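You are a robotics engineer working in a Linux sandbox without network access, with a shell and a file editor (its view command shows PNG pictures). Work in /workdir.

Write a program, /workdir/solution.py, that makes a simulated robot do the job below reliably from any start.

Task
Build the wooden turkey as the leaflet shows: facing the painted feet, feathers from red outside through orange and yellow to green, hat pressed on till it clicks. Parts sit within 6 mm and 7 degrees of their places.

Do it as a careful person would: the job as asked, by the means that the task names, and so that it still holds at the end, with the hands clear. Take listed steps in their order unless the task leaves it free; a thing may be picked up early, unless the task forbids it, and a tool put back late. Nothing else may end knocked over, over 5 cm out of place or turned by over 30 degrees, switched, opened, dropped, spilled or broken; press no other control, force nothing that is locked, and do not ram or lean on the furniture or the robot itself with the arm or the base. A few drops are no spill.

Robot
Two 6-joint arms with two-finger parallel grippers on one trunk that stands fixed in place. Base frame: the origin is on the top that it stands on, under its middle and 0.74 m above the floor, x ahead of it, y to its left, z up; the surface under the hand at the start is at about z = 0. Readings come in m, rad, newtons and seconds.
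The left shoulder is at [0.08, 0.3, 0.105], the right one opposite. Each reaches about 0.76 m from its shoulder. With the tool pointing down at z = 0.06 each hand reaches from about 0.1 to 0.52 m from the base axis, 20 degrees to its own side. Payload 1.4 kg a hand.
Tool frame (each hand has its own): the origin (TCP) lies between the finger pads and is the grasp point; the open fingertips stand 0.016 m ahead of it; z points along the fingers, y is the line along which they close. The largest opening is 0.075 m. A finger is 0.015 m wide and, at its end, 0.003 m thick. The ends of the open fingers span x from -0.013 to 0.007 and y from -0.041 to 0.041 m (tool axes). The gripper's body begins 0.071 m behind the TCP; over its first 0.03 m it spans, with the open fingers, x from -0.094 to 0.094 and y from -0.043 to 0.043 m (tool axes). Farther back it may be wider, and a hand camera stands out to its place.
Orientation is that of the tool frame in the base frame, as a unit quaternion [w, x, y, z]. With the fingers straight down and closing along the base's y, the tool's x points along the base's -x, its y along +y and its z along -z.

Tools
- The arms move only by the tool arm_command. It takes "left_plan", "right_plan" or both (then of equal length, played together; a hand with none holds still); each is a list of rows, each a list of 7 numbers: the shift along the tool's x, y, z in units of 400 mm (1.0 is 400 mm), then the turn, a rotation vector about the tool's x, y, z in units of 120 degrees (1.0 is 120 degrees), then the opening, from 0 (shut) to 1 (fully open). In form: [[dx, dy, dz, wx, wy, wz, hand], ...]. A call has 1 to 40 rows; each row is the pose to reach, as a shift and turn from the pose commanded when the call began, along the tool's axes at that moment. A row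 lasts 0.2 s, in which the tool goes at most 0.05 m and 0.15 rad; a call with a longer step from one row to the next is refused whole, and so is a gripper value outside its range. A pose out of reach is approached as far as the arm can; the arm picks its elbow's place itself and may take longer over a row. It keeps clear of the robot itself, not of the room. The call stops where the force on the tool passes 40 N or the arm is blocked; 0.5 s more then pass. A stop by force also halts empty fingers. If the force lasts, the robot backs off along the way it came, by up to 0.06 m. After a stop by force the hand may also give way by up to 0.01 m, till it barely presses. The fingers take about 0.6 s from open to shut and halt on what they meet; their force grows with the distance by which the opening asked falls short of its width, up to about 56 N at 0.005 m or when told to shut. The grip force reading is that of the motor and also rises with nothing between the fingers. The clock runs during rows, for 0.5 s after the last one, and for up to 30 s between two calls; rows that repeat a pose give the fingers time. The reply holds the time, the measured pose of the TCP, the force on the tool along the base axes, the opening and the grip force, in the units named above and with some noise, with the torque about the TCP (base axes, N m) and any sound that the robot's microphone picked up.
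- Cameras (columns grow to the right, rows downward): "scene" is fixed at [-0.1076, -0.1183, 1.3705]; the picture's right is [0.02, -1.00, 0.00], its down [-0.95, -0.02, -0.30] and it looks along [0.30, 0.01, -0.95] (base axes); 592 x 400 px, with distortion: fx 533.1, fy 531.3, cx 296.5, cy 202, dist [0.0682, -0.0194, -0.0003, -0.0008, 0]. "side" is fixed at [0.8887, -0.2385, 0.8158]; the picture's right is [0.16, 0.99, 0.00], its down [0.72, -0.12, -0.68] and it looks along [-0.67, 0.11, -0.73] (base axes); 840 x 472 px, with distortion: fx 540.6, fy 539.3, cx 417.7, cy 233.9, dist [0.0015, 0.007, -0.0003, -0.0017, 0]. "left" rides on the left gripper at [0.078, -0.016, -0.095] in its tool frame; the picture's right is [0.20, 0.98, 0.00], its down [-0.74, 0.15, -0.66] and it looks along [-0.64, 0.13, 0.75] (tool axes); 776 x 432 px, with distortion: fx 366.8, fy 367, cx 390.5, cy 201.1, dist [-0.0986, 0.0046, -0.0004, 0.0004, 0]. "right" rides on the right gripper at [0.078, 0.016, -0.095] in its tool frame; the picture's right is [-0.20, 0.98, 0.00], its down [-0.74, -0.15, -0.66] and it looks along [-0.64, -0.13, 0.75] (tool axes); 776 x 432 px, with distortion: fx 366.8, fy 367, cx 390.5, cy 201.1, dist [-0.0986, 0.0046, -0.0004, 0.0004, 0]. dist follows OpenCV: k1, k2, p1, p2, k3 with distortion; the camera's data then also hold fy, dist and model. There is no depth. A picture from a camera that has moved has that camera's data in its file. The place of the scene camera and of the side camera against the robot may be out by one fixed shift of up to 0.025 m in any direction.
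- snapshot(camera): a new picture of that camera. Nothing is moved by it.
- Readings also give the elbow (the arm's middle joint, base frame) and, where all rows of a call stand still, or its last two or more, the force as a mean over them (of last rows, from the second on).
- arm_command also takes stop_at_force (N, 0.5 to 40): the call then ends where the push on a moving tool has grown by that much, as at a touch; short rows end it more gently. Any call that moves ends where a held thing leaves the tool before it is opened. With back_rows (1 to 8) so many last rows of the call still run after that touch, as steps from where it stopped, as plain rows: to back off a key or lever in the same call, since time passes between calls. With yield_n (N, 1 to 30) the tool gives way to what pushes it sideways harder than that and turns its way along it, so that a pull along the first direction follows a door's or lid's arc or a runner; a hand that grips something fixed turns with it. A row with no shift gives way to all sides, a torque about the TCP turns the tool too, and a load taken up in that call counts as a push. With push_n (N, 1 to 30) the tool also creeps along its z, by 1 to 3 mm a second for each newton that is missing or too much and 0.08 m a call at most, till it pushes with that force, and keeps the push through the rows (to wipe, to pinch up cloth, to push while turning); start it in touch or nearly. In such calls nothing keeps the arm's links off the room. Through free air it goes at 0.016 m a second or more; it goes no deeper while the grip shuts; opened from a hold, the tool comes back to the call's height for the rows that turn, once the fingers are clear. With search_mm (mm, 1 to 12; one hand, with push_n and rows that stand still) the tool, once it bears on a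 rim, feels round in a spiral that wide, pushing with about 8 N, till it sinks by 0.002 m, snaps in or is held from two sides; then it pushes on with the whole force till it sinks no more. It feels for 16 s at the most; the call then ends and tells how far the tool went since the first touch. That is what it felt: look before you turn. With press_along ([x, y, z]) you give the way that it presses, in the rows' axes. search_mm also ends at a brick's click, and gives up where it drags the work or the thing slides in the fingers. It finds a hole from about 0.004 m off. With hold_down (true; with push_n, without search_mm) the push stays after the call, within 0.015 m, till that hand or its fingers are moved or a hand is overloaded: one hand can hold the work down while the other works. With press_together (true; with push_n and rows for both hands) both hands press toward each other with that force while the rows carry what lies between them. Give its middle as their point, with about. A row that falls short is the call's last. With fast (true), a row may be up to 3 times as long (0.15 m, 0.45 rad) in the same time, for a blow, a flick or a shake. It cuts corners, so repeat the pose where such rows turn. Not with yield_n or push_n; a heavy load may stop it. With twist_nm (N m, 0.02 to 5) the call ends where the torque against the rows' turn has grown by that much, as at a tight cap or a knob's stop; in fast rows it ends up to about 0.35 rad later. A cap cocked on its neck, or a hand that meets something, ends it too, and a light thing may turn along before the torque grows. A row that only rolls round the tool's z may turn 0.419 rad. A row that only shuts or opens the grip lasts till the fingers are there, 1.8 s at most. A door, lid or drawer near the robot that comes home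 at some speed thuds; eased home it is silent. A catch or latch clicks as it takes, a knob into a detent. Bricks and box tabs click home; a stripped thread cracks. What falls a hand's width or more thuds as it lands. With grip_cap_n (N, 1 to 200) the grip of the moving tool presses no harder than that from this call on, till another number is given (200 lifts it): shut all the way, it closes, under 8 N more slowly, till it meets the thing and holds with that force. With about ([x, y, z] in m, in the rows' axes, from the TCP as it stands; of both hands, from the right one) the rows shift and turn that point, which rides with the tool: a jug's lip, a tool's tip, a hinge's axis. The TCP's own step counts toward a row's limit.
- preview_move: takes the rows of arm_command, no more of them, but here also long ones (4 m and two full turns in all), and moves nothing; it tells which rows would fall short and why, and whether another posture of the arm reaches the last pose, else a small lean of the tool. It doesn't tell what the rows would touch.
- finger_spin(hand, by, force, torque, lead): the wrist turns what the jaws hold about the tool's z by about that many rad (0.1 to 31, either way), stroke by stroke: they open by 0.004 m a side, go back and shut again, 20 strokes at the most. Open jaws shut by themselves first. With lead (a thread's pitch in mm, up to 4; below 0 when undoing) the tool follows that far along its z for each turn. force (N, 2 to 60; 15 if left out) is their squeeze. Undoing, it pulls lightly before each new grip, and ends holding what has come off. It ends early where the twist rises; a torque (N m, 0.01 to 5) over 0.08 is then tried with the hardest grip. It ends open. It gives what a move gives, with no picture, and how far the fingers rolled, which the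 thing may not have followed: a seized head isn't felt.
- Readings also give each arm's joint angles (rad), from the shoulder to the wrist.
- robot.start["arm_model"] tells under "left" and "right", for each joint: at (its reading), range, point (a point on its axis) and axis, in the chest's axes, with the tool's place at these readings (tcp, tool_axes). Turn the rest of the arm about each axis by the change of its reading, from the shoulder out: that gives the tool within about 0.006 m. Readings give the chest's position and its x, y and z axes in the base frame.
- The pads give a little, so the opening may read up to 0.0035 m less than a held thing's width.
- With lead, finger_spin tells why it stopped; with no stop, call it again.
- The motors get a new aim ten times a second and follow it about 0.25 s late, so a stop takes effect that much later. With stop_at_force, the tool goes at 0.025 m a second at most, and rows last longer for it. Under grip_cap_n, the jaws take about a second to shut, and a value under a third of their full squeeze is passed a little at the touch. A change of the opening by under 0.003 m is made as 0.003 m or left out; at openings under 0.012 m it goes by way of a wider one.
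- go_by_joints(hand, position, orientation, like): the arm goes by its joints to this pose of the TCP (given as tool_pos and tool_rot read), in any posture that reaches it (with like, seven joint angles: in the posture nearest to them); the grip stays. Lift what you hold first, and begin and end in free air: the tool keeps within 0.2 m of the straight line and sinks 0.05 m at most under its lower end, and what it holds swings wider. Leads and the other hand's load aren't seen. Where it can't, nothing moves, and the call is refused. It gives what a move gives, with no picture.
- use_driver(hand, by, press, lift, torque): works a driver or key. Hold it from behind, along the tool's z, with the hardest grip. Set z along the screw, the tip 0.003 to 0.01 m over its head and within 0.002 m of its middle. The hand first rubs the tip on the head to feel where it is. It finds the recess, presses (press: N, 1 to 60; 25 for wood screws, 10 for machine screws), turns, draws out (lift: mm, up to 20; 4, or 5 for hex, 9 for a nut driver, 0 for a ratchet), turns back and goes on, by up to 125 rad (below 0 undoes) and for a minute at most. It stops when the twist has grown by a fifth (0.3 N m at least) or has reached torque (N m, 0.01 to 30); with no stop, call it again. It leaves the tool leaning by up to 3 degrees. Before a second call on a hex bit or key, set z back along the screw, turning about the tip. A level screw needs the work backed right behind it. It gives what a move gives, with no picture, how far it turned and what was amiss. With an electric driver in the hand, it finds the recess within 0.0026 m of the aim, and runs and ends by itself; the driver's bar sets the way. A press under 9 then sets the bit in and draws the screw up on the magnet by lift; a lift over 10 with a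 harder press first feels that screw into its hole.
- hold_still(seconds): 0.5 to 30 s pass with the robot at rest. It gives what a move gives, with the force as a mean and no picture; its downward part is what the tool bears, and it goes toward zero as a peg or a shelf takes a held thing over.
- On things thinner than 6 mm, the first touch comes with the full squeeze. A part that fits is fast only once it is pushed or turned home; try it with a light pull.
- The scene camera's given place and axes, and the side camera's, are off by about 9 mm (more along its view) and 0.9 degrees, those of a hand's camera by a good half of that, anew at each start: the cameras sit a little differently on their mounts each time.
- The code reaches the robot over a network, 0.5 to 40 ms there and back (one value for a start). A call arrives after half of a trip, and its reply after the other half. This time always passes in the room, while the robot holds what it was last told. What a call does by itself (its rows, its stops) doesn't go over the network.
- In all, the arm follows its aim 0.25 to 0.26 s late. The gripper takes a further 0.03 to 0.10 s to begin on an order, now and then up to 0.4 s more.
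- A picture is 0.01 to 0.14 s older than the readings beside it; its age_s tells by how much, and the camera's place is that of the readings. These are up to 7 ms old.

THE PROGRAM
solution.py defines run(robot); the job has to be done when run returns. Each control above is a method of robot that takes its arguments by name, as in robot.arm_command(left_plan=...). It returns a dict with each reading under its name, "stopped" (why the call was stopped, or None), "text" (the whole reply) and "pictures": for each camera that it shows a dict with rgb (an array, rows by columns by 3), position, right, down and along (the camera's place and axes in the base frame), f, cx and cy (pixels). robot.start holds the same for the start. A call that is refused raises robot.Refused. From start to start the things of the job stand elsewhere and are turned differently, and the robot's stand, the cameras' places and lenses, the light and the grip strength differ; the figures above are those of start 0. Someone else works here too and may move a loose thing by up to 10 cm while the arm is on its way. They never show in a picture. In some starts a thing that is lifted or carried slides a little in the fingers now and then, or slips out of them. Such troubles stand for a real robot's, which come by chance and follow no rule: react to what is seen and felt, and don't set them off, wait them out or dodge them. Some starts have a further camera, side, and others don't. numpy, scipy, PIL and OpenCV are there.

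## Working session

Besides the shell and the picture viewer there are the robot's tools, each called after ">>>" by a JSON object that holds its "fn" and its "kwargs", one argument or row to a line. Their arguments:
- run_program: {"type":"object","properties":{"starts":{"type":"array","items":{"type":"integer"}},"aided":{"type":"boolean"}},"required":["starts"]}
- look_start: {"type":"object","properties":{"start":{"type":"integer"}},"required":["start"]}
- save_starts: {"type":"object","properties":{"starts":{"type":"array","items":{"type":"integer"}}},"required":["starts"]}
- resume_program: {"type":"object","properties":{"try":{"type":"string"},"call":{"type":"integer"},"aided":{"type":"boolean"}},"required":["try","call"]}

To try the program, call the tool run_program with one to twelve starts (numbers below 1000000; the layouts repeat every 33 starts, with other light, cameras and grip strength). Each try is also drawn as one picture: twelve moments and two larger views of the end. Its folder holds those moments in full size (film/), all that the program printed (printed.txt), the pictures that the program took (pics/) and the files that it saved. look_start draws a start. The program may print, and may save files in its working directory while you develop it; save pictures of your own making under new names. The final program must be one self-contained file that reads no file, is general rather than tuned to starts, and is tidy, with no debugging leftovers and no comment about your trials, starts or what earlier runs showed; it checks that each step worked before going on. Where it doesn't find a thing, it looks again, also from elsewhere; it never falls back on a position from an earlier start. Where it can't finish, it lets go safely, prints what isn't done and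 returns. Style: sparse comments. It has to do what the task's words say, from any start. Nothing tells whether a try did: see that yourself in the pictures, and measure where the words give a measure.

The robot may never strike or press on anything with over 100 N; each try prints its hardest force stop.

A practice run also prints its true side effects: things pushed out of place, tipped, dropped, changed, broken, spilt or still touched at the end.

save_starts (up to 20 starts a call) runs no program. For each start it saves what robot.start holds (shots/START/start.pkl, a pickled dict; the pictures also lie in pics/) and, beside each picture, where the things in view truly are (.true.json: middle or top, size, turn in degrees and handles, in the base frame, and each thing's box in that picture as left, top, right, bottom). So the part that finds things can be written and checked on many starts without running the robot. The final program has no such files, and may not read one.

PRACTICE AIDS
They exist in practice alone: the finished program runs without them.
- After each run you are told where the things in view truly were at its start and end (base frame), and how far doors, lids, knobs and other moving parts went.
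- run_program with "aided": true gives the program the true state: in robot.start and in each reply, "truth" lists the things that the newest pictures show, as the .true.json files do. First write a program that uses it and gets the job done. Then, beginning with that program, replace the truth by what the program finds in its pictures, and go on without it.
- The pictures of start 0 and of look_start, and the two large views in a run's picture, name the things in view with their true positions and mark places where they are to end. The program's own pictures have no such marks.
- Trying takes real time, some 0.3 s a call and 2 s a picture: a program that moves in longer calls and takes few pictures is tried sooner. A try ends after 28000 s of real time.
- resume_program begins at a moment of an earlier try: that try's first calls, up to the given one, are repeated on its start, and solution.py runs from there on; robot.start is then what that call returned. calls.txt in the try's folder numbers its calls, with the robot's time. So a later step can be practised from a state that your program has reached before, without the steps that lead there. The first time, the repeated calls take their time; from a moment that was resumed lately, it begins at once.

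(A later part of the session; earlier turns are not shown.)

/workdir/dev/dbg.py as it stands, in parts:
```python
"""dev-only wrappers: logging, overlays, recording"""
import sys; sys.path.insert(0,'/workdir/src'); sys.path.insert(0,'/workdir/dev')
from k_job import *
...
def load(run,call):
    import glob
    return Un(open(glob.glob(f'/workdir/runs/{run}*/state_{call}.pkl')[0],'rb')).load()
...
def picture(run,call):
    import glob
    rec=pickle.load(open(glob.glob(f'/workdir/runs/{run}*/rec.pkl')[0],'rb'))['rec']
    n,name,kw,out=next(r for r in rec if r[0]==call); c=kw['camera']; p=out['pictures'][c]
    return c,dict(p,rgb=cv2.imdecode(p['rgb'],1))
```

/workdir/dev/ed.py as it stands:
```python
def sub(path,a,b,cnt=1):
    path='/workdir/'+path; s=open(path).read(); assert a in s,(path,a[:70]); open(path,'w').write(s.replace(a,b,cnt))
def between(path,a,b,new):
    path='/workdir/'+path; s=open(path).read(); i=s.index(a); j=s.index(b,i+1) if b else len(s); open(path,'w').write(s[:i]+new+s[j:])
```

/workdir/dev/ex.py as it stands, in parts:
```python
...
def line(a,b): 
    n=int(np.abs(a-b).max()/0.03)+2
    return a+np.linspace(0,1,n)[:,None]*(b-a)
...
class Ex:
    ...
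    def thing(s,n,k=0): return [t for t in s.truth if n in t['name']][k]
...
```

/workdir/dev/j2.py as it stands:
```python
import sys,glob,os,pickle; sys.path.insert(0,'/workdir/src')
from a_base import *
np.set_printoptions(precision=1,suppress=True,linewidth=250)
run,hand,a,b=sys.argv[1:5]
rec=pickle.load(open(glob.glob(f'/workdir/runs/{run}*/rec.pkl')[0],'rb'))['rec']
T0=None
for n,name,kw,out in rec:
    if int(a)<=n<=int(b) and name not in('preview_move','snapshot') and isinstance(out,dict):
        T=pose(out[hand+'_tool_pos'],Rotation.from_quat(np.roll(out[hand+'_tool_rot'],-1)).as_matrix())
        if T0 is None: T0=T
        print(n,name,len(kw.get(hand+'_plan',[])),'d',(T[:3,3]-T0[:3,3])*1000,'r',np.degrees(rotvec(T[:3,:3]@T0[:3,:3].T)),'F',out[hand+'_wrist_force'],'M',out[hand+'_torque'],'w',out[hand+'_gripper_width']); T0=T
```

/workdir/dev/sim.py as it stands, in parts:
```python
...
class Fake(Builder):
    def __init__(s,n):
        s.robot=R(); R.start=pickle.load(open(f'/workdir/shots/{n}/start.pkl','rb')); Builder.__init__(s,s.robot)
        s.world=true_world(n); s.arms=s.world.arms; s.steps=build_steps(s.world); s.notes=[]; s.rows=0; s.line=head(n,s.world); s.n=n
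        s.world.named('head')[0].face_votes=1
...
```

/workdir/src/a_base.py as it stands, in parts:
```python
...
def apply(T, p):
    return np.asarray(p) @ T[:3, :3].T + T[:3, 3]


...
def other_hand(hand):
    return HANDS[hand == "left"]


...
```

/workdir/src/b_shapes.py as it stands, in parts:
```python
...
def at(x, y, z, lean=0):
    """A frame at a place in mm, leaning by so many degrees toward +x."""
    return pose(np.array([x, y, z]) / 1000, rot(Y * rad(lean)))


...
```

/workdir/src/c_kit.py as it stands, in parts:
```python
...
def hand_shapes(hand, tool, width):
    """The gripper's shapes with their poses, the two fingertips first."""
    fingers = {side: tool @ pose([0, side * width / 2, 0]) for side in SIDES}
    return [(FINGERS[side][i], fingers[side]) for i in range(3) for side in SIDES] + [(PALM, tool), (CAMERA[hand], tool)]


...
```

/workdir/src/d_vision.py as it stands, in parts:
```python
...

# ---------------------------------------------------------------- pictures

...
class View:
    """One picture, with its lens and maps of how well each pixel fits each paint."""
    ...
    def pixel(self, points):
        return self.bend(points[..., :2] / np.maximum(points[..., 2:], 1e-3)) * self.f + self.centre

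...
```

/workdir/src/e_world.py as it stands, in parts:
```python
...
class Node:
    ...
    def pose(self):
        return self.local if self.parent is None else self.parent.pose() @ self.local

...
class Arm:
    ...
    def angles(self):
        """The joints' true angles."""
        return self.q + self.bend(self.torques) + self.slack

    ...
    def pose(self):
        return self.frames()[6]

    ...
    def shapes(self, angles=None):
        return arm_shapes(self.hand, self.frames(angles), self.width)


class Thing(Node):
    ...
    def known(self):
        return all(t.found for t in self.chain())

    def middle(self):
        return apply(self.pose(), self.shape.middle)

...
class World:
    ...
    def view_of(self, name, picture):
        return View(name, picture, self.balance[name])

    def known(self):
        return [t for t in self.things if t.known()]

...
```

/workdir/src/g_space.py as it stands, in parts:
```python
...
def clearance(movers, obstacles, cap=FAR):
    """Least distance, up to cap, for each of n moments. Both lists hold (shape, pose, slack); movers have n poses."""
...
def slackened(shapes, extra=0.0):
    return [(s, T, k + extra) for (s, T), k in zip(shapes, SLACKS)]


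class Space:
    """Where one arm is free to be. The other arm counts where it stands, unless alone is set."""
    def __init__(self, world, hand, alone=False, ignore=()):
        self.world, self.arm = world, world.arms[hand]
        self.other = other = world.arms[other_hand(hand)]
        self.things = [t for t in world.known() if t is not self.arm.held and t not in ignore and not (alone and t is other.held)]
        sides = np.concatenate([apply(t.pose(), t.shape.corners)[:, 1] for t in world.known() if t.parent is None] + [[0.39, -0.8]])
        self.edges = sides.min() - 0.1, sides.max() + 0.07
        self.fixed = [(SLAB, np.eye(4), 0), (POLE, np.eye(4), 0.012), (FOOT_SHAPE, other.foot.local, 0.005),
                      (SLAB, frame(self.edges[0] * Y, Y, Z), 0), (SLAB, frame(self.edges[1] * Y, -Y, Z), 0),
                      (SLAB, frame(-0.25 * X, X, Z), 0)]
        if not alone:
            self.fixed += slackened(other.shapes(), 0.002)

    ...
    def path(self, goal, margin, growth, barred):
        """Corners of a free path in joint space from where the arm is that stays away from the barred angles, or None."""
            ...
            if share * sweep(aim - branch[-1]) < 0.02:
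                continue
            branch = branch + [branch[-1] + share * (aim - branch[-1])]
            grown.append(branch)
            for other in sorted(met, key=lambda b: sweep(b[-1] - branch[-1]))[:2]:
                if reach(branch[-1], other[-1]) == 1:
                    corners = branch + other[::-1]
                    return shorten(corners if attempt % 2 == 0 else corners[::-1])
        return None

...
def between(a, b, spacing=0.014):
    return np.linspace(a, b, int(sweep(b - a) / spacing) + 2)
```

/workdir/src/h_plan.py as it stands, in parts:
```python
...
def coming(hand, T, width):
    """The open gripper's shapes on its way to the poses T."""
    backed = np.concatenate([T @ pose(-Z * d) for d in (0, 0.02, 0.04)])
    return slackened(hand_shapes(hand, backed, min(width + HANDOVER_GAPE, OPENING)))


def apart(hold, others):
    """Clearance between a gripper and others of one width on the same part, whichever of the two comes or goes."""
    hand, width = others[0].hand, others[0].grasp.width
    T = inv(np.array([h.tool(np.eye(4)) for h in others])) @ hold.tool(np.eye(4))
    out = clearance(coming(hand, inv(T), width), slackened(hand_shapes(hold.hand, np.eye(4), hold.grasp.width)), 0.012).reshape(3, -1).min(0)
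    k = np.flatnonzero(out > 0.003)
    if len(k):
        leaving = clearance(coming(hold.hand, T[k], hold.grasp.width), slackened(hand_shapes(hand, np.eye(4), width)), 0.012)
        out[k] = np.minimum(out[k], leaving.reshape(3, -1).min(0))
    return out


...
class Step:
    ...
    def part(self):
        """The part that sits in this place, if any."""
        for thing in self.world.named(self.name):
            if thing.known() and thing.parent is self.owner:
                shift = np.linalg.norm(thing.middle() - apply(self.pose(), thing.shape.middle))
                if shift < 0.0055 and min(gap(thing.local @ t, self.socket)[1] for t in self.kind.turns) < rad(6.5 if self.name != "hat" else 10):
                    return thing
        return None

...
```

```bash
cd /workdir; python3 dev/j2.py 032_start3 right 806 843 | cut -c1-150; python3 dev/j4.py 032_start3 right 809 825 | cut -c1-200; python3 dev/j2.py 032_start3 right 908 927 | cut -c1-150;python3 dev/j4.py 032_start3 right 914 927 | cut -c1-200; python3 dev/j4.py 032_start3 left 890 900; python3 - <<'E'
import pickle
rec=pickle.load(open('/workdir/runs/032_start3/rec.pkl','rb'))['rec']
for n,name,kw,out in rec:
    if n in (897,): print(n,name,{k:(len(v)) for k,v in kw.items()}); print(out['text'][:1500] if isinstance(out,dict) else out)
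E
```

```text
806 arm_command 5 d [0. 0. 0.] r [0. 0. 0.] F [-2.9, -2.2, -0.2] M [0.02, -0.03, 0.04] w 0.036
809 arm_command 5 d [ 0.6 15.3 -8.9] r [-0.3 -0.2  0.3] F [-2.1, -2.2, -0.4] M [-0.02, 0.04, 0.04] w 0.036
811 arm_command 5 d [ 4.5 -3.4 -2.1] r [-0.1 -0.2 -0.2] F [-4.2, -1.2, -0.3] M [-0.01, -0.07, -0.02] w 0.036
813 arm_command 2 d [-0.6  0.5 -0.7] r [-0.1  0.2  0.1] F [-2.9, -1.9, 0.2] M [-0.03, -0.01, 0.0] w 0.036
815 arm_command 3 d [-1.4  0.6 -0.2] r [0.1 0.2 0.1] F [-3.4, -1.0, 0.1] M [-0.04, 0.0, -0.02] w 0.005
817 arm_command 11 d [-3.6  2.3 24.4] r [-1.3 -2.   0.5] F [0.0, -1.0, -1.4] M [0.03, -0.02, 0.03] w 0.005
819 arm_command 5 d [ 0.  -1.4  4.9] r [ 0.1  0.6 -0.5] F [0.4, -1.2, -2.4] M [0.01, -0.06, 0.03] w 0.005
821 arm_command 23 d [ 0.5 -0.9 -4.7] r [ 0.1 -0.4 -0.1] F [-1.6, -0.4, -1.8] M [0.02, -0.05, 0.03] w 0.005
823 arm_command 5 d [-1.1  0.6  5.9] r [-0.1  0.2  0.2] F [0.3, -0.4, -2.1] M [-0.02, -0.04, -0.06] w 0.005
825 arm_command 22 d [ 3.6 -3.1 -7.8] r [ 0.3  2.1 -0.2] F [-0.6, -0.5, -1.8] M [0.01, -0.07, -0.02] w 0.005
827 arm_command 10 d [-2.5  3.8 10.4] r [ 0.3 -0.8  0.1] F [0.0, -0.2, -1.3] M [0.02, 0.0, 0.03] w 0.005
829 arm_command 22 d [-2.8  0.9 -9.2] r [-0.9 -3.   0.3] F [-0.7, -0.8, -0.7] M [0.01, 0.02, 0.0] w 0.005
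831 arm_command 5 d [-0.2 -1.8  6.7] r [ 0.1  0.4 -0.3] F [-0.5, -0.7, -1.5] M [0.04, -0.02, 0.01] w 0.005
833 arm_command 23 d [ 0.9  2.7 -3.7] r [-2.3  1.4  0.4] F [0.2, -0.5, -2.2] M [0.03, -0.01, 0.02] w 0.005
835 arm_command 5 d [-0.4  0.1  4.1] r [ 0.2  0.8 -0.3] F [-1.0, -0.3, -1.7] M [0.02, -0.05, -0.02] w 0.005
837 arm_command 18 d [ 1.6 -8.2 -5. ] r [ 5.2 -1.2 -0.3] F [-1.2, 0.1, -2.5] M [0.0, -0.04, -0.01] w 0.005
839 arm_command 5 d [-3.8  1.8  3.6] r [-0.6  0.1  0.1] F [-0.3, -1.1, -2.0] M [0.04, -0.02, 0.0] w 0.005
841 arm_command 13 d [  1.1   0.4 -27. ] r [ 1.2 -1.3  0. ] F [0.4, 0.0, 2.5] M [-0.01, 0.01, 0.02] w 0.005
843 arm_command 3 d [-0.4 -0.1 -1.4] r [-0.1  0.  -0. ] F [0.2, 0.5, 1.0] M [-0.03, 0.0, 0.0] w 0.016
809 5 dcmd [ 24.  58. -49. -18.  19.  11.] dq [ 26.  50. -42. -10.  23.   9.] e [  4.  25. -23. -18.   8.   8.] g [ 0.   9.8  5.9  1.3  0.2 -0. ]
811 5 dcmd [-22.   3.  -1.  34. -30. -27.] dq [-11.   6.  -3.   1.  -5.  -9.] e [ -7.  22. -22.  15. -17. -10.] g [ 0.   9.8  5.9  1.3  0.2 -0. ]
813 2 dcmd [ 7.  3. -1.  0. 14. 11.] dq [2. 1. 0. 0. 0. 0.] e [ -1.  23. -22.  15.  -4.   0.] g [ 0.   9.8  5.9  1.3  0.2 -0. ]
815 3 dcmd [0. 0. 0. 0. 0. 0.] dq [ 1.  1. -1.  3. -4.  2.] e [ -2.  23. -22.  13.   1.  -2.] g [ 0.   9.8  5.9  1.3  0.2 -0. ]
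817 11 dcmd [ 27. -86. -54.  97.  42. -34.] dq [ 18. -35. -56.  95.  32. -29.] e [  6. -28. -20.  15.  12.  -7.] g [ 0.   9.7  6.   1.3  0.2 -0. ]
819 5 dcmd [ -8.  -5. -17.  22. -15.  28.] dq [ -3.  -6. -12.  19.  -1.  12.] e [  2. -27. -26.  17.  -2.   9.] g [ 0.   9.7  6.   1.3  0.2 -0. ]
821 23 dcmd [ -2.  -0.  24. -24.  14. -10.] dq [  0.  -3.  26. -30.   7.  -2.] e [ -0. -25. -27.  23.   6.   1.] g [ 0.   9.7  6.   1.3  0.2 -0. ]
823 5 dcmd [ -0.  -5. -17.  22. -29.  -2.] dq [  1.  -3. -21.  28.  -4.  -2.] e [ -2. -27. -23.  17. -19.   1.] g [ 0.   9.6  6.   1.3  0.2 -0. ]
825 22 dcmd [-20.  15.   0.  -8. -19.  27.] dq [-17.  21.  -3.  -2. -28.  18.] e [ -5. -32. -19.  11. -10.  10.] g [ 0.   9.8  6.   1.3  0.2 -0. ]
910 arm_command 6 d [0. 0. 0.] r [0. 0. 0.] F [-1.2, -4.7, -1.3] M [0.04, -0.03, 0.01] w 0.036
912 arm_command 4 d [-2.   1.1  1.8] r [0.3 0.4 0.4] F [-0.7, -2.2, -1.3] M [-0.02, -0.01, 0.02] w 0.036
914 arm_command 6 d [-0.7 -0.6 -1.1] r [-0.2 -0.   0.1] F [0.6, 0.3, 0.2] M [0.03, -0.04, 0.03] w 0.036
916 arm_command 3 d [-1.1  0.5  0. ] r [-0.1  0.4 -0.1] F [-0.5, -0.7, -0.1] M [0.07, -0.04, 0.05] w 0.005
918 arm_command 17 d [  8.9 -11.4  20. ] r [ 5.6  4.3 -0.4] F [-0.3, -1.0, -1.6] M [0.02, -0.06, 0.01] w 0.005
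920 arm_command 8 d [-4.2  3.3  7.5] r [-0.4 -0.7  0.3] F [0.9, -0.2, -1.4] M [0.03, 0.0, 0.03] w 0.005
922 arm_command 19 d [ 4.9 -5.2 -8. ] r [ 0.6  1.1 -0.6] F [-1.0, -0.4, -1.8] M [0.03, -0.04, -0.01] w 0.005
924 arm_command 8 d [-3.6  4.1  7.6] r [-0.3 -1.5  0.9] F [0.7, 0.1, -1.3] M [0.0, -0.01, 0.0] w 0.005
926 arm_command 20 d [ 8.4 -6.1  7.7] r [ 1.4  1.5 -1.3] F [-2.0, -1.8, -0.8] M [0.03, -0.06, -0.01] w 0.005
914 6 dcmd [ 2. 12. 21.  3. 13.  1.] dq [1. 1. 1. 3. 2. 2.] e [18.  2. -4. 30. -4. 12.] g [ 0.  10.4  5.9  1.1  0.1  0. ]
916 3 dcmd [0. 0. 0. 0. 0. 0.] dq [ 1.  1. -1.  2. -4.  3.] e [17.  2. -3. 28. -1.  9.] g [ 0.  10.4  5.9  1.1  0.1  0. ]
918 17 dcmd [ -81.  -98.   27.  -36. -132.   31.] dq [ -66.  -64.   53.  -35. -127.   30.] e [  1. -33. -30.  28.  -5.   9.] g [ 0.  10.1  5.9  1.2  0.1 -0. ]
920 8 dcmd [ 27.  -1. -23.  24.  25. -10.] dq [ 15.  -0. -30.  28.  17.  -0.] e [ 14. -33. -23.  23.   3.  -1.] g [ 0.  10.1  5.9  1.2  0.1 -0. ]
922 19 dcmd [-29.  -5.  32. -27. -24.  13.] dq [-19.  -4.  40. -35. -19.   7.] e [  4. -34. -31.  30.  -2.   5.] g [ 0.  10.   5.9  1.2  0.1 -0. ]
924 8 dcmd [ 27.  -1. -23.  23.  26. -27.] dq [ 16.  -1. -28.  24.  18. -16.] e [ 14. -34. -25.  30.   6.  -6.] g [ 0.  10.   5.9  1.2  0.1 -0. ]
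926 20 dcmd [-42.  13.   3.  -7. -55.  33.] dq [-29. -12.  -3.   4. -30.  20.] e [  2. -10. -19.  19. -19.   7.] g [ 0.  10.   5.9  1.2  0.1 -0. ]
895 3 dcmd [0. 0. 0. 0. 0. 0.] dq [  8.  -2. -10.  -6.   8.   5.] e [ 4.  0. -9. -3. 12.  5.] g [ 0.   0.1  2.9  1.3 -0.   0. ]
897 16 dcmd [-617. -368. 1489.  -70. -347. -278.] dq [-561. -332. 1373.  -47. -299. -244.] e [-53. -36. 107. -26. -36. -29.] g [0.  1.2 6.1 1.5 0.1 0. ]
898 1 dcmd [  53.   36. -107.   26.   36.   29.] dq [ 1.  1. -5.  0. -1.  0.] e [-1. -1.  5. -0.  1. -0.] g [0.  1.2 6.1 1.5 0.1 0. ]
900 15 dcmd [  567.   368. -1382.    65.   310.   247.] dq [  563.   364. -1374.    51.   302.   237.] e [ 4.  3. -3. 14.  8. 10.] g [ 0.   0.5  3.   1.3 -0.   0. ]
897 arm_command {'left_plan': 16}
t: 1062.7
left_tool_pos: [0.3319, 0.1819, 0.2049]
left_tool_rot: [0.54, 0.046, 0.837, -0.08]
left_wrist_force: [0.1, 0.6, -1.9]
left_torque: [0.0, 0.03, -0.01]
left_gripper_width: 0.0628
left_gripper_force: 0.0
left_joint angles: [0.553, -0.703, 0.0, 2.365, 0.349, 1.892, 0.239]
left_elbow: [-0.068, 0.379, 0.3069]
right_tool_pos: [0.2396, -0.2972, 0.2699]
right_tool_rot: [0.4, 0.013, 0.916, 0.006]
right_wrist_force: [0.1, 0.5, -0.2]
right_torque: [-0.01, 0.0, 0.01]
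right_gripper_width: 0.041
right_gripper_force: 0.1
right_joint angles: [0.014, -0.737, 0.0, 1.834, 1.222, 1.58, 0.038]
right_elbow: [-0.0971, -0.3019, 0.3011]
left joints allow a turn about the tool's z of: [2.269, -1.745]
the left forearm leant on something, up to 22 N
chest position: [-0.0001, -0.0, 0.1049]
chest axes: [[1.0, 0.0, 0.0], [0.0, 1.0, 0.0001], [0.0, -0.0001, 1.0]]
stops so far: 1
stopped in row 16 (left hand): the arm was blocked (forearm on something outside); the commanded pose is now the measured one
```

```bash
cd /workdir; grep -h shortfall runs/032*/log.txt runs/03[01]*/log.txt | awk '{printf "%s/%s ",$4,$8}'; echo; cat > /tmp/a.py <<'E'
import os,sys; os.chdir('/tmp'); sys.path.insert(0,'/workdir/dev')
from dbg import *
b=load('032_start3','897r'); w=b.world; a=w.arms['left']; sp=Space(w,'left'); print(sp.edges, a.angles()*1000)
for i,(s,T) in enumerate(a.shapes()):
    P=apply(T,s.corners); print(i,P.min(0)*1000,P.max(0)*1000)
print(sp.at(a.angles()[None]))
for t in w.known():
    P=apply(t.pose(),t.shape.corners); 
    if t.parent is None or t.name=='green': print(t.name,P.min(0)*1000,P.max(0)*1000)
E
python3 /tmp/a.py; sed -n 95,167p src/b_shapes.py; ls runs/032_start3/film; dev/M 032_start3 2 0.8 640 641
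```

```text
2.0/-2.9] 0.0/-1.8] 0.2/-0.7] 1.6/-2.2] 0.7/-1.3] 1.4/-2.1] 0.5/-1.2] -1.3/-1.3] 1.4/-1.3] 2.5/-2.4] 1.0/-3.2] -0.8/-1.6] -1.9/-1.5] 2.9/-1.8] 4.1/-1.6] 3.1/-1.9] -1.9/-1.4] 6.4/-1.2] 0.3/-3.1] 0.1/-2.2] 0.4/-1.8] 2.3/-2.1] 9.0/-1.4] 10.2/-2.4] 8.9/-1.8] 9.1/-2.1] 11.0/-1.8] 6.6/-1.3] 9.7/-0.7] 9.0/-1.5] 6.9/-2.2] 8.8/-1.7] 7.4/-2.5] 9.9/-2.0] -2.7/-1.5] 13.7/-1.6] 12.3/-1.4] 14.4/-1.8] 12.7/-1.3] -1.1/-0.8] 4.5/-3.3] 0.6/-1.9] 0.2/-2.6] -0.4/-1.7] 2.5/-1.9] 4.4/-2.3] -1.6/-2.5] -0.9/-2.1] -2.0/-1.3] -1.3/-0.9] 1.5/-2.3] -1.8/-1.7] 1.2/-3.8] -0.8/-2.3] -1.6/-0.9] 
(np.float64(-0.9), np.float64(0.46)) [-555.7 -700.3 2367.1  344.2 -290.1 -231.9]
0 [322.9 138.5 198.2] [356.4 147.4 244. ]
1 [336.8 202.4 192.6] [369.4 215.3 238.2]
2 [294.6 135.6 208.5] [339.8 153.7 284.5]
3 [311.2 208.6 202.6] [353.4 233.1 278. ]
4 [272.  132.5 219.8] [329.2 158.8 326.5]
5 [290.2 214.8 212.7] [345.6 244.1 319.5]
6 [176.  142.4 223.9] [334.2 245.8 352.8]
7 [200.1 164.2 156.7] [259.5 212.2 278.3]
8 [-113.6  246.8   98.9] [125.5 437.8 350.6]
9 [-104.4  198.1  272.3] [204.8 432.4 397. ]
10 [101.6 137.6 270.3] [296.6 303.4 445.9]
[0.]
stand [ 171.5 -266.4   -0.3] [337.4 -61.8  25.8]
rack [ 322.3 -662.2   -0.1] [ 528.7 -426.7   26.1]
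quiver [293.5 -19.    0. ] [466.5 214.4  22.9]
leaflet [ 567.4 -385.8   -0.1] [788.9  44.5 265. ]
green [336.9 151.3   5.8] [351.6 185.6 147.6]
            buried = (solid.distance(rows[:, :3], 0.01) < 2e-4) & (rows[:, 21] != i) & (rows[:, 18] != MARK)
            for n in (rows[:, 6:9], rows[:, 9:12]) if buried.any() else ():
                keep = ~(buried & (solid.distance(rows[:, :3] + n * 3e-4, 0.01) < 1e-4))
                rows[~keep, 18] = -1
        rows = rows[rows[:, 18] >= 0]
        self.points, self.tangent, self.n1, self.n2, self.w1, self.w2 = np.split(rows[:, :18], 6, axis=1)
        self.kind, self.paint, self.tone = rows[:, 18:21].astype(int).T
        self.rank = np.arange(len(rows)) * 0.6180339887 % 1
        self.corners = np.concatenate([s.corners for s in self.solids])
        self.middle = (self.corners.min(0) + self.corners.max(0)) / 2
        self.half = self.corners.max(0) - self.middle
        self.radius = np.linalg.norm(self.corners - self.middle, axis=1).max()
        if spacing:
            self.probes = np.concatenate([s.skin(spacing / 1000) for s in self.solids])
        self.rows = None
        return self

    def distance(self, points, cap=0.05):
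        return np.minimum.reduce([s.distance(points, cap) for s in self.solids])


def lump(*solids, spacing=None, paint="black"):
    """A shape that hides and blocks, but is not looked for."""
    shape = Shape()
    for points in solids:
        shape.add(points, paint, seen=False)
    return shape.done(spacing)


def box(x, y, z):
    return [(a, b, c) for a in x for b in y for c in z]


def plate(outline, thickness):
    return [(x, y, z) for x, z in outline for y in (-thickness / 2, thickness / 2)]


def mirrored(half):
    return list(half) + [(-x, z) for x, z in half[::-1] if x]


def arc(radius, height, start, end, count):
    return [(radius * math.sin(a), height + radius * math.cos(a)) for a in np.radians(np.linspace(start, end, count))]


def drum(*rings, count=32, x=0):
    turns = np.linspace(0, 2 * math.pi, count, endpoint=False)
    return [(x + r * math.cos(a), r * math.sin(a), z) for r, z in rings for a in turns]


def tenon(width, depth, length, chamfer=1.5):
    w, d = width / 2, depth / 2
    return box((-w, w), (-d, d), (0, chamfer - length)) + box((chamfer - w, w - chamfer), (chamfer - d, d - chamfer), [-length])


def oblong(width, depth):
    return mirrored([(width / 2, -depth / 2), (width / 2, depth / 2)])


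def stroke(a, b, width):
    a, b = np.array(a, float), np.array(b, float)
    n = unit([a[1] - b[1], b[0] - a[0]]) * width / 2
    return [a + n, b + n, b - n, a - n]


def at(x, y, z, lean=0):
    """A frame at a place in mm, leaning by so many degrees toward +x."""
    return pose(np.array([x, y, z]) / 1000, rot(Y * rad(lean)))


def face(y):
    """The frame of a plate's face: its x and y are the plate's x and z."""
    return pose([0, y / 1000, 0], np.column_stack([X, Z, Y * np.sign(y)]))
00_0s.png
01_37s.png
02_94s.png
03_136s.png
04_194s.png
05_313s.png
06_436s.png
07_669s.png
08_749s.png
09_845s.png
10_1048s.png
11_1194s.png
```

View /tmp/m.jpg

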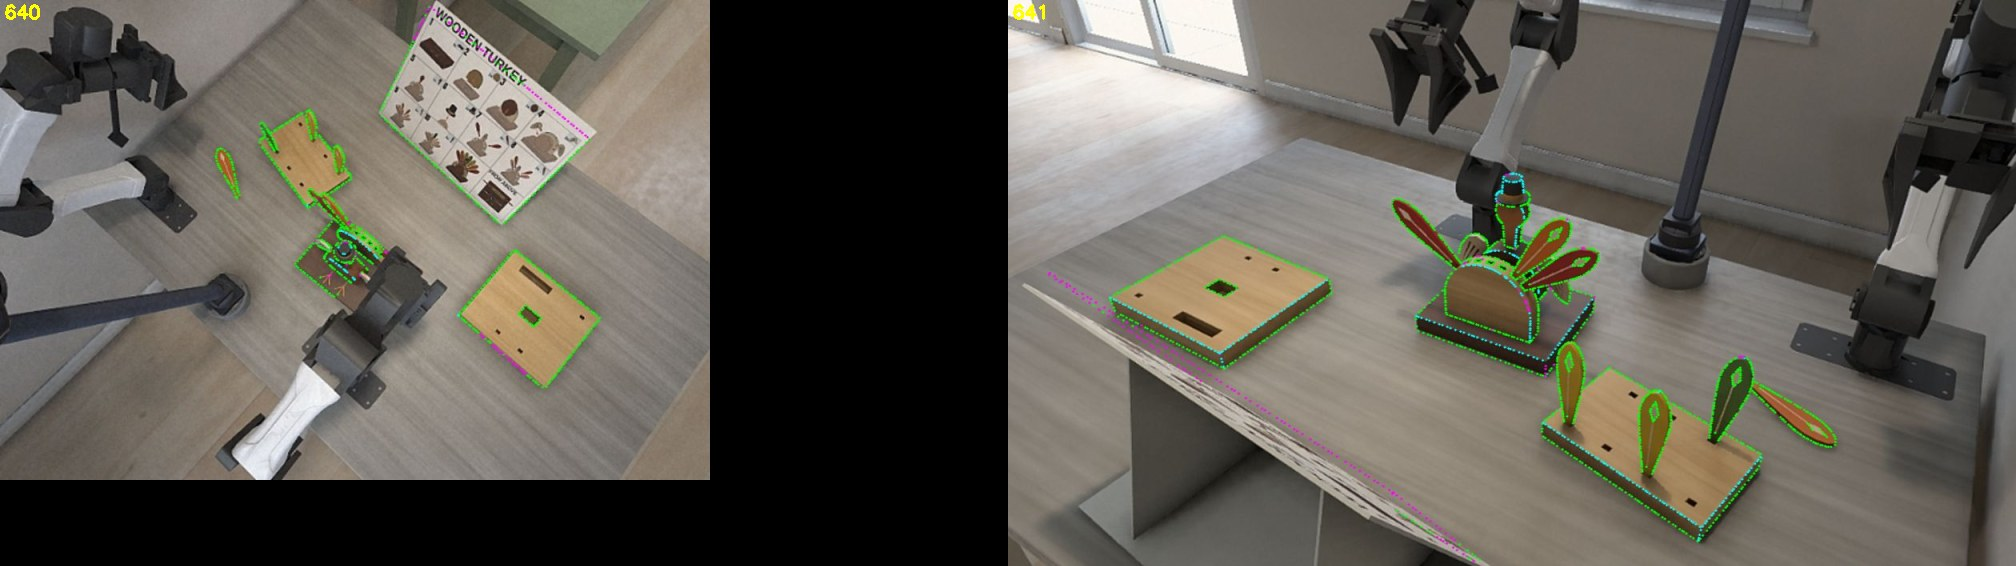

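```bash
cd /workdir; ls shots | sort -n | tr '\n' ' '; cat > dev/w1.py <<'E'
import os,sys,pickle,glob; sys.path.insert(0,'/workdir/src')
from d_vision import *
tiles=[]
for n in sorted(map(int,os.listdir('/workdir/shots'))):
    st=pickle.load(open(f'/workdir/shots/{n}/start.pkl','rb')); row=[]
    for cam in ('scene',):
        v=View(cam,st['pictures'][cam],np.array([0.05,0.05,4.8,1])*0.1)
        ys,xs=np.meshgrid(np.arange(1.0,0.25,-0.003),np.arange(0.8,0.1,-0.004))
        P=apply(inv(v.given),np.dstack([xs,ys,0*xs])); im=cv2.remap(v.rgb,v.pixel(P).astype(np.float32),None,cv2.INTER_LINEAR)
        im=np.clip((im-im[im>0].mean())*1.8+128,0,255).astype(np.uint8)[...,::-1].copy()
        for y in np.arange(0.4,1.0,0.1): c=int((1.0-y)/0.003); cv2.line(im,(c,0),(c,12),(0,0,255) if abs(y-0.4)<0.01 else (0,255,255),1); cv2.line(im,(c,160),(c,175),(0,0,255) if abs(y-0.4)<0.01 else (0,255,255),1)
        cv2.putText(im,str(n),(2,25),0,0.7,(0,255,0),2); tiles.append(im)
while len(tiles)%6: tiles.append(0*tiles[0])
cv2.imwrite('/tmp/m.jpg',np.vstack([np.hstack(tiles[i:i+6]) for i in range(0,len(tiles),6)]))
E
python3 dev/w1.py
```

```text
0 1 2 3 4 5 6 8 9 10 11 12 13 14 15 16 17 18 20 21 22 23 24 25 27 28 29 30 40 52 
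```

View /tmp/m.jpg

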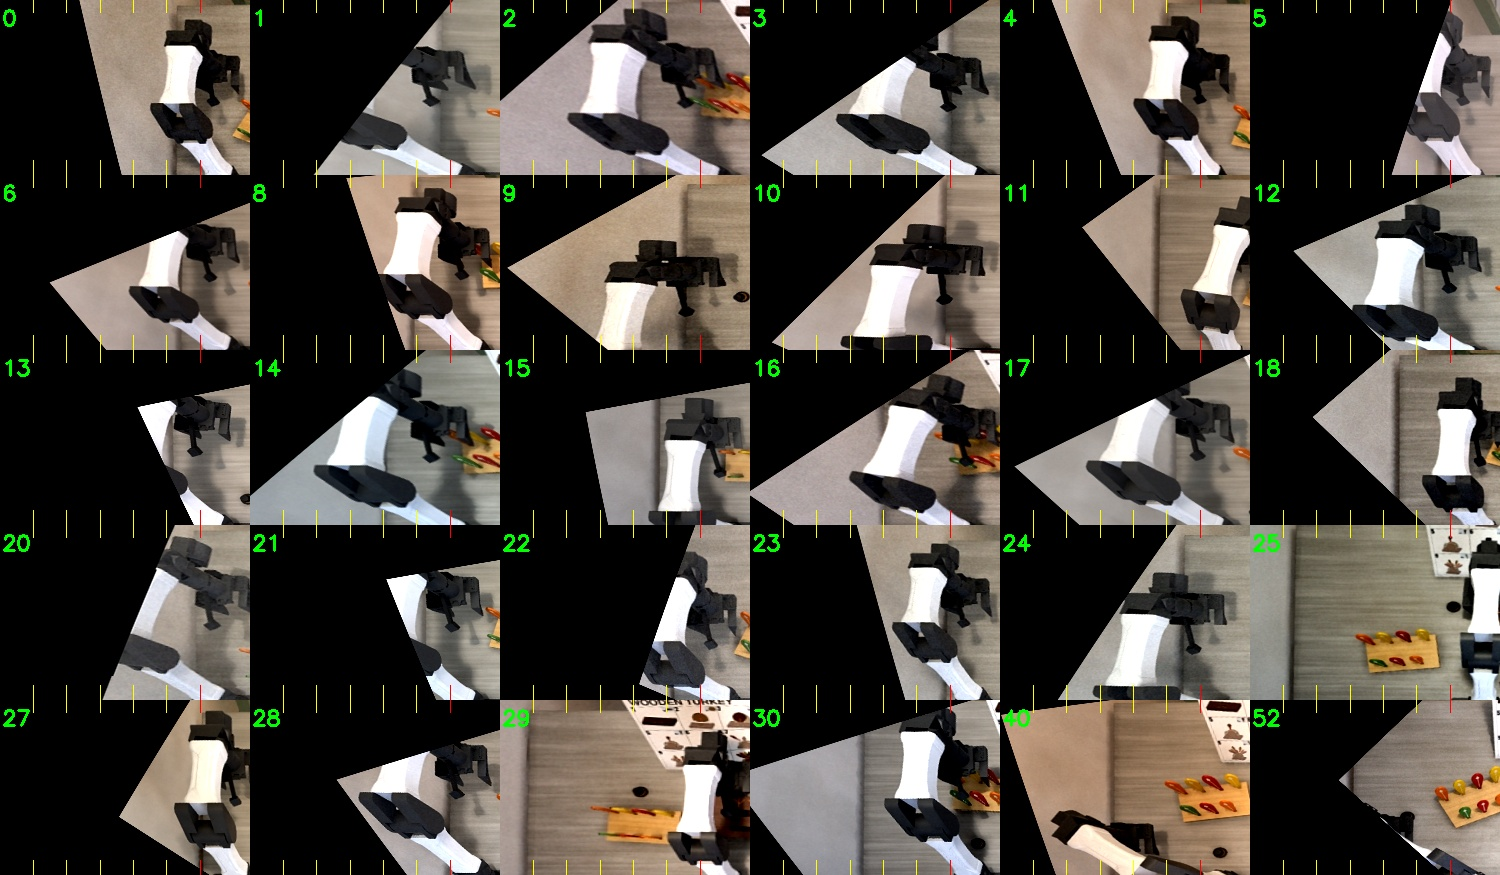

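```bash
cd /workdir; cat > /tmp/a.py <<'E'
import os,sys; os.chdir('/tmp'); sys.path.insert(0,'/workdir/dev')
from dbg import *
b=load('032_start3','641'); w=b.world
v=w.view_of(*picture('032_start3',641)); C=w.cameras['side'].pose()
for px in ((814,282),(789,467),(802,370)):
    r=C[:3,:3]@v.ray(np.array(px,float)); print((C[:3,3]-r*C[2,3]/r[2])*1000)
cv2.imwrite('/tmp/m.jpg',cv2.resize(v.rgb[200:,600:,::-1],None,fx=3,fy=3,interpolation=cv2.INTER_CUBIC))
E
python3 /tmp/a.py; grep -n -A32 "^def hand_shapes\|^LINK_SHAPES" src/c_kit.py | head -60; sed -n 1,45p src/c_kit.py
```

```text
[-49.9 430.8   0. ]
[360.4 415.7   0. ]
[180.  422.3   0. ]
31:LINK_SHAPES = {1: lump(box((-32, 32), (-42, 42), (20, 296)), spacing=28, paint="grey"),
32-               2: lump(box((-92, -28), (-36, 36), (0, 275)), box((-80, 30), (-42, 42), (-32, 30)), spacing=25, paint="grey"),
33-               3: lump(box((-98, 32), (-42, 42), (-30, 106)), spacing=18)}
34-FOOT_SHAPE = lump(box((-40, 52), (-45, 45), (-105, 32)), box((-40, 40), (-102, 102), (-105, -85)))
35-POLE = lump(drum((55, 0), (55, 90), count=12), box((-30, 30), (-28, 28), (0, 100)) + box((-130, -70), (-28, 28), [720]))
36-
37-
38:def hand_shapes(hand, tool, width):
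39-    """The gripper's shapes with their poses, the two fingertips first."""
40-    fingers = {side: tool @ pose([0, side * width / 2, 0]) for side in SIDES}
41-    return [(FINGERS[side][i], fingers[side]) for i in range(3) for side in SIDES] + [(PALM, tool), (CAMERA[hand], tool)]
42-
43-
44-def arm_shapes(hand, frames, width):
45-    return hand_shapes(hand, frames[..., 6, :, :], width) + [(s, frames[..., i, :, :]) for i, s in LINK_SHAPES.items()]
46-
47-
48-# ---------------------------------------------------------------- the kit (mm; a part's origin is the root of its tenon)
49-
50-HALF_TURN = turn(Z, math.pi)
51-TAIL_SLOT, BODY_SLOT = at(0, 45, 26), at(0, -15, 26)
52-NECK_SOCKET, HAT_SEAT = at(0, 0, 92), at(0, 0, 70.4)
53-WING_SOCKETS = [at(0, 0, 42, 55) @ at(0, 0, 50), at(0, 0, 42, -55) @ at(0, 0, 50) @ HALF_TURN]
54-FAN_SOCKETS = {k: at(0, 0, 35, 16 * k) @ at(0, 0, 65) for k in range(-3, 4)}
55-FEATHERS = ("red", "orange", "yellow", "green")
56-EYE_WHITES = np.concatenate([np.array(arc(3.3, 57, 0, 315, 8)) + [x, 0] for x in (-7.5, 7.5)])
57-CHEEKS = np.array(mirrored([(4, 66), (11, 65), (16, 56), (15, 49), (11, 44)]))
58-
59-
60-def stand_shape():
61-    s = Shape().add(box((-100, 100), (-80, 80), (0, 26)), "stand")
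62-    s.mark(TAIL_SLOT, oblong(81.2, 17.1), -1).mark(BODY_SLOT, oblong(41.1, 25), -1)
63-    for x in (-20.8, 20.8):
64-        for a, b in (((0, -38), (0, -48)), ((0, -56), (0, -73)), ((4.1, -55.5), (13.6, -68.2)), ((-4.1, -55.5), (-13.6, -68.2))):
65-            s.mark(at(x, 0, 26), stroke(a, b, 2), 1)
66-    return s.done()
67-
68-
69-def rack_shape():
70-    return Shape().add(box((-115, 115), (-100, 100), (0, 26)), "pine").mark(at(0, 0, 26), oblong(41.3, 25.3), -1).done()
from b_shapes import *

# ---------------------------------------------------------------- the robot's shapes

def finger_pieces(side):
    """One finger from its tip to its root, with its gripping face in the plane y = 0."""
    stations = [(15.4, 5.8, -7.3, 2.6, 2.6, 0.3), (-3, 6.8, -21.5, 5.0, 4.5, 0.4), (-14, 7.3, -31, 6.7, 6, 0.6),
                (-43, 7.7, -62, 18.5, 14, 2.5), (-55, 7.5, -95, 24.3, 20, 4), (-67, 7.5, -97, 24.5, 20, 4.5)]
    rings = [[(p, side * t, z), (p, side * c, z), (p - 2 * c - 0.5, 0, z), (m, 0, z), (m, side * u, z)]
             for z, p, m, t, u, c in stations]
    return rings[0] + rings[1] + rings[2], rings[2] + rings[3], rings[3] + rings[4] + rings[5]


@functools.cache
def both_fingers(width):
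    shape = Shape()
    for side in SIDES:
        for points in finger_pieces(side):
            shape.add(np.array(points) + Y * side * width * 500)
    shape.done()
    shape.rank[(shape.points[:, 2] < -0.0645) | (shape.points[:, 0] < -0.04)] = 1e9
    return shape


SIDES = (-1, 1)
FINGERS = {side: [lump(points, spacing=s) for points, s in zip(finger_pieces(side), (4, 7, 11))] for side in SIDES}
PALM = lump(box((-95, 6), (-48, 48), (-91, -67)), drum((31, -91), (31, -195), count=10, x=-44), spacing=13)
CAMERA = {hand: lump(box((-14, 14), (-14, 14), (-20, 10)) + CAMERA_AT[hand] * 1000,
                     box((-20, -14), (-9, 9), (-132, -108)) + (box((-6, 6), (-7, 7), (-18, -4)) + CAMERA_AT[hand] * 1000).tolist(),
                     spacing=10) for hand in HANDS}
LINK_SHAPES = {1: lump(box((-32, 32), (-42, 42), (20, 296)), spacing=28, paint="grey"),
               2: lump(box((-92, -28), (-36, 36), (0, 275)), box((-80, 30), (-42, 42), (-32, 30)), spacing=25, paint="grey"),
               3: lump(box((-98, 32), (-42, 42), (-30, 106)), spacing=18)}
FOOT_SHAPE = lump(box((-40, 52), (-45, 45), (-105, 32)), box((-40, 40), (-102, 102), (-105, -85)))
POLE = lump(drum((55, 0), (55, 90), count=12), box((-30, 30), (-28, 28), (0, 100)) + box((-130, -70), (-28, 28), [720]))


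def hand_shapes(hand, tool, width):
    """The gripper's shapes with their poses, the two fingertips first."""
    fingers = {side: tool @ pose([0, side * width / 2, 0]) for side in SIDES}
    return [(FINGERS[side][i], fingers[side]) for i in range(3) for side in SIDES] + [(PALM, tool), (CAMERA[hand], tool)]


def arm_shapes(hand, frames, width):
    return hand_shapes(hand, frames[..., 6, :, :], width) + [(s, frames[..., i, :, :]) for i, s in LINK_SHAPES.items()][ WARN:0@5.526] global loadsave.cpp:1063 imwrite_ Unsupported depth image for selected encoder is fallbacked to CV_8U.
```

View /tmp/m.jpg

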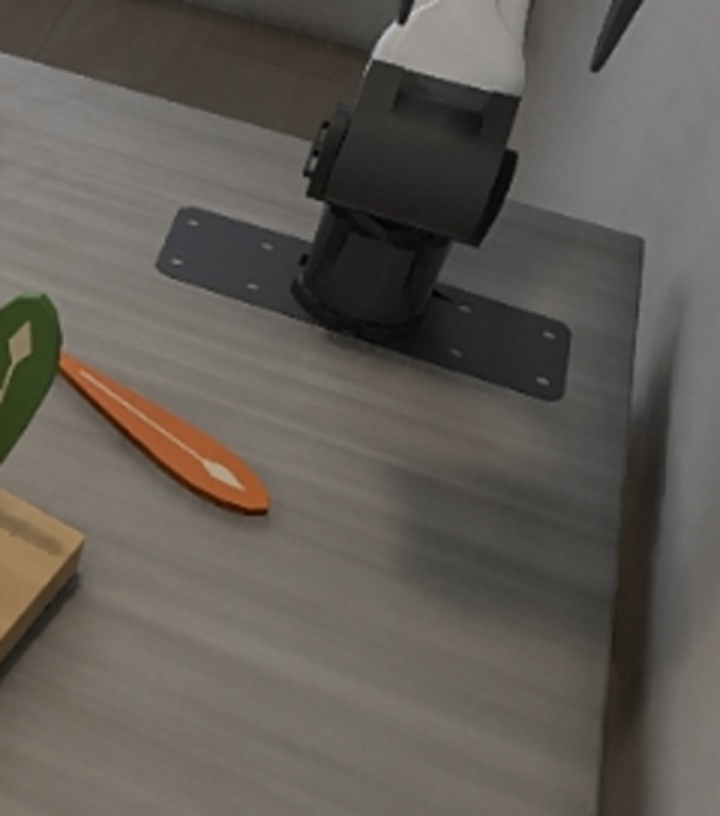

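```bash
cd /workdir; python3 - <<'E'
import sys; sys.path.insert(0,'dev')
from ed import *
sub('src/g_space.py','[[0.39, -0.8]]','[[0.345, -0.8]]')
sub('src/g_space.py','sides.max() + 0.07','sides.max() + 0.08')
sub('src/h_plan.py','''    out = clearance(coming(hand, inv(T), width), slackened(hand_shapes(hold.hand, np.eye(4), hold.grasp.width)), 0.012).reshape(3, -1).min(0)
    k = np.flatnonzero(out > 0.003)
    if len(k):
        leaving = clearance(coming(hold.hand, T[k], hold.grasp.width), slackened(hand_shapes(hand, np.eye(4), width)), 0.012)
        out[k] = np.minimum(out[k], leaving.reshape(3, -1).min(0))
    return out
''','''    shut = {h: slackened(hand_shapes(h, np.eye(4), w)) for h, w in ((hand, width), (hold.hand, hold.grasp.width))}
    out = clearance(slackened(hand_shapes(hand, inv(T), width)), shut[hold.hand], 0.012)
    for mover, poses, held_width in ((hand, inv(T), width), (hold.hand, T, hold.grasp.width)):
        k = np.flatnonzero(out > 0.003)
        if len(k):
            moving = clearance(coming(mover, poses[k], held_width), shut[other_hand(mover)], 0.012)
            out[k] = np.minimum(out[k], moving.reshape(3, -1).min(0))
    return out
''')
between('src/h_plan.py','                shift = np.linalg.norm(thing.middle() - apply(self.pose()','        return None','''                distance, angle = min((gap(thing.local @ t, self.socket) for t in self.kind.turns), key=lambda g: g[1])
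                if distance < 0.0045 and angle < rad(10):
                    return thing
''')
E
dev/L 032_start5 | grep -v fingers\ [lr] | grep -B28 -A22 "does not go home" | cut -c1-200
```

```text
  look 661 left orange+(98/98,243,s1,x4) [1 seen]
  look 670 left orange+(94/92,239,s3,x1) [1 seen]
 > seat call 670 orange left at [ 0.   6.  98.4] z[ 0. -9. -5.] w33 open41 cost1.3
  look 675 left orange+(98/98,201,s1,x1) [3 seen]
    tip call 675 [ 2.1  0.8 14.8] rot [ 0.2  0.  -0.7] sd [0.3 1.  0.3] F [-1.1, 3.1, -1.4]
 > helper_view call 675 
    tip call 677 [-0.3  1.4  7.2] rot [ 0.5 -0.  -0.1] sd [0.9 1.1 0.8] F [0.3, -1.5, 1.8]
  look 678 left orange+(98/98,202,s1,x0) [3 seen]
    tip call 678 [-0.1  2.2  7.6] rot [ 0.6 -0.1 -0.2] sd [0.3 0.8 0.3] F [0.3, -1.5, 1.8]
    tip call 680 [1.9 1.3 3.3] rot [ 0.3 -0.  -0.4] sd [0.5 0.9 0.5] F [-0.3, -0.3, 1.4]
    tip call 682 [0.  0.2 4.5] rot [ 0.2 -0.  -0.3] sd [0.7 1.  0.6] F [0.7, -1.8, 0.0]
  look 683 left orange+(98/98,201,s1,x0) [3 seen]
    tip call 683 [-0.3  0.1  4.2] rot [ 0.1 -0.1 -0.3] sd [0.2 0.7 0.3] F [0.7, -1.8, 0.0]
    tip call 685 [-1.5  1.9 -1.1] rot [0.5 0.3 0.1] sd [0.8 0.9 0.7] F [-1.2, -1.1, 2.1]
    tip call 687 [-2.2  6.  -1.5] rot [1.4 0.4 0.5] sd [0.9 1.  0.9] F [-0.4, -0.2, 2.1]
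    tip call 691 [0.1 0.5 3.4] rot [ 0.1  0.2 -0.2] sd [2.8 3.1 1.9] F [0.4, -3.1, 1.0]
  look 692 left orange+(98/98,201,s1,x0) [3 seen]
    tip call 692 [1.9 2.9 3.7] rot [-0.5 -0.1 -0.5] sd [0.3 0.8 0.3] F [0.4, -3.1, 1.0]
    tip call 694 [ 5.8  1.  -1.1] rot [-0.2 -0.2 -0.7] sd [0.8 1.  0.8] F [-1.3, -0.5, 1.8]
    tip call 696 [ 2.7  0.6 -1.3] rot [-0.3  0.  -0.5] sd [0.9 1.  0.8] F [-0.4, -1.0, 1.1]
    tip call 698 [ 2.9  0.7 -0.4] rot [-0.   0.  -0.5] sd [0.9 1.  0.9] F [-0.2, -3.5, 1.4]
    tip call 700 [ 1.6 -0.  -0.6] rot [-0.1  0.  -0.4] sd [1.  1.  0.9] F [-0.8, -1.5, 0.8]
  look 701 left orange+(99/99,201,s1,x0) [4 seen]
    tip call 701 [ 0.1  0.2 -0.2] rot [-0.3  0.2 -0.4] sd [0.2 0.7 0.3] F [-0.8, -1.5, 0.8]
    tip call 703 [-1.3 -0.5 -5.8] rot [-0.2  0.1 -0. ] sd [0.7 0.9 0.6] F [0.7, -2.9, 0.9]
    tip call 705 [-1.1 -0.1 -6.7] rot [-0.1  0.2  0.1] sd [0.8 0.9 0.7] F [-0.2, -1.7, 0.6]
  look 709 left head+(53/53,102,s1,x6)(61/60,104,s1,x1)(86/85,99,s36,x1) orange+(99/99,201,s1,x0) [5 seen]
    tip call 709 [ -4.2   4.4 -18.7] rot [-0.4  0.   0.5] sd [3.1 2.6 2. ] F [0.8, 0.4, 0.4]
!!! MISHAP call 709 the orange does not go home
 > recover call 709 []
  look 712 left orange+(99/99,200,s1,x0) [3 seen]
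=== step 9 orange call 712 t=797.0 real 1000
 > seat call 712 orange left at [-0.1  6.6 98.3] z[ 0. -9. -5.] w33 open41 cost2.1
  look 715 left orange+(98/98,200,s1,x0) [3 seen]
    tip call 715 [-3.4  0.6 19. ] rot [ 0.3 -0.2  0.6] sd [0.3 0.9 0.3] F [0.2, 3.9, -1.6]
    tip call 717 [-4.1 -1.3  4.5] rot [0.1 0.1 0.5] sd [1.  1.2 0.8] F [-0.4, -1.0, 1.5]
    tip call 719 [-4.9 -1.1  5.3] rot [0.1 0.2 0.5] sd [1.  1.2 0.9] F [0.4, -0.3, 1.6]
    tip call 721 [-5.4 -0.   5.4] rot [0.2 0.3 0.5] sd [1.  1.2 0.9] F [-1.0, -0.8, 1.7]
    tip call 723 [-4.4 -1.5  4.1] rot [-0.1  0.3  0.3] sd [1.1 1.2 0.9] F [0.6, -0.7, 0.6]
    tip call 725 [-1.8 -2.4  0.9] rot [-0.3  0.2  0.1] sd [1.1 1.2 1. ] F [-0.2, -1.1, 1.6]
    tip call 727 [-2.5 -1.2  1.8] rot [-0.3  0.2  0.1] sd [1.2 1.3 1. ] F [-0.5, -0.1, 0.7]
    tip call 729 [-3.3 -0.3  3. ] rot [-0.   0.2  0.3] sd [1.2 1.3 1. ] F [-0.1, -3.5, 1.8]
    tip call 731 [-1.2 -0.5 -0.6] rot [-0.1  0.2  0.3] sd [1.2 1.3 1.1] F [0.3, -1.8, 0.2]
  look 732 left head?(51/49,42,s1,x0)(52/49,42,s1,x0)(52/52,42,s24,x0) orange+(98/98,200,s1,x0) [4 seen]
    tip call 732 [-0.1 -0.8 -0.3] rot [-0.3  0.4  0.5] sd [0.2 0.8 0.3] F [0.3, -1.8, 0.2]
    tip call 734 [-0.1  1.  -1.7] rot [ 0.2  0.2 -0.2] sd [0.7 0.9 0.6] F [0.1, -0.8, 0.8]
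    tip call 736 [ 0.2  1.  -6.2] rot [ 0.2 -0.1 -0. ] sd [0.9 1.  0.7] F [-1.0, 0.6, 0.2]
  look 740 left orange+(99/99,200,s1,x0) [5 seen]
    tip call 740 [ -0.1  -0.2 -16.3] rot [ 0.4 -0.2 -0.4] sd [0.2 0.8 0.3] F [-0.7, -0.1, -0.4]
  look 744 left orange+(98/98,200,s1,x0) [5 seen]
    tip call 744 [ -0.2  -0.1 -19.3] rot [ 0.3 -0.1 -0.2] sd [0.2 0.7 0.3] F [-0.1, -1.1, -0.1]
```

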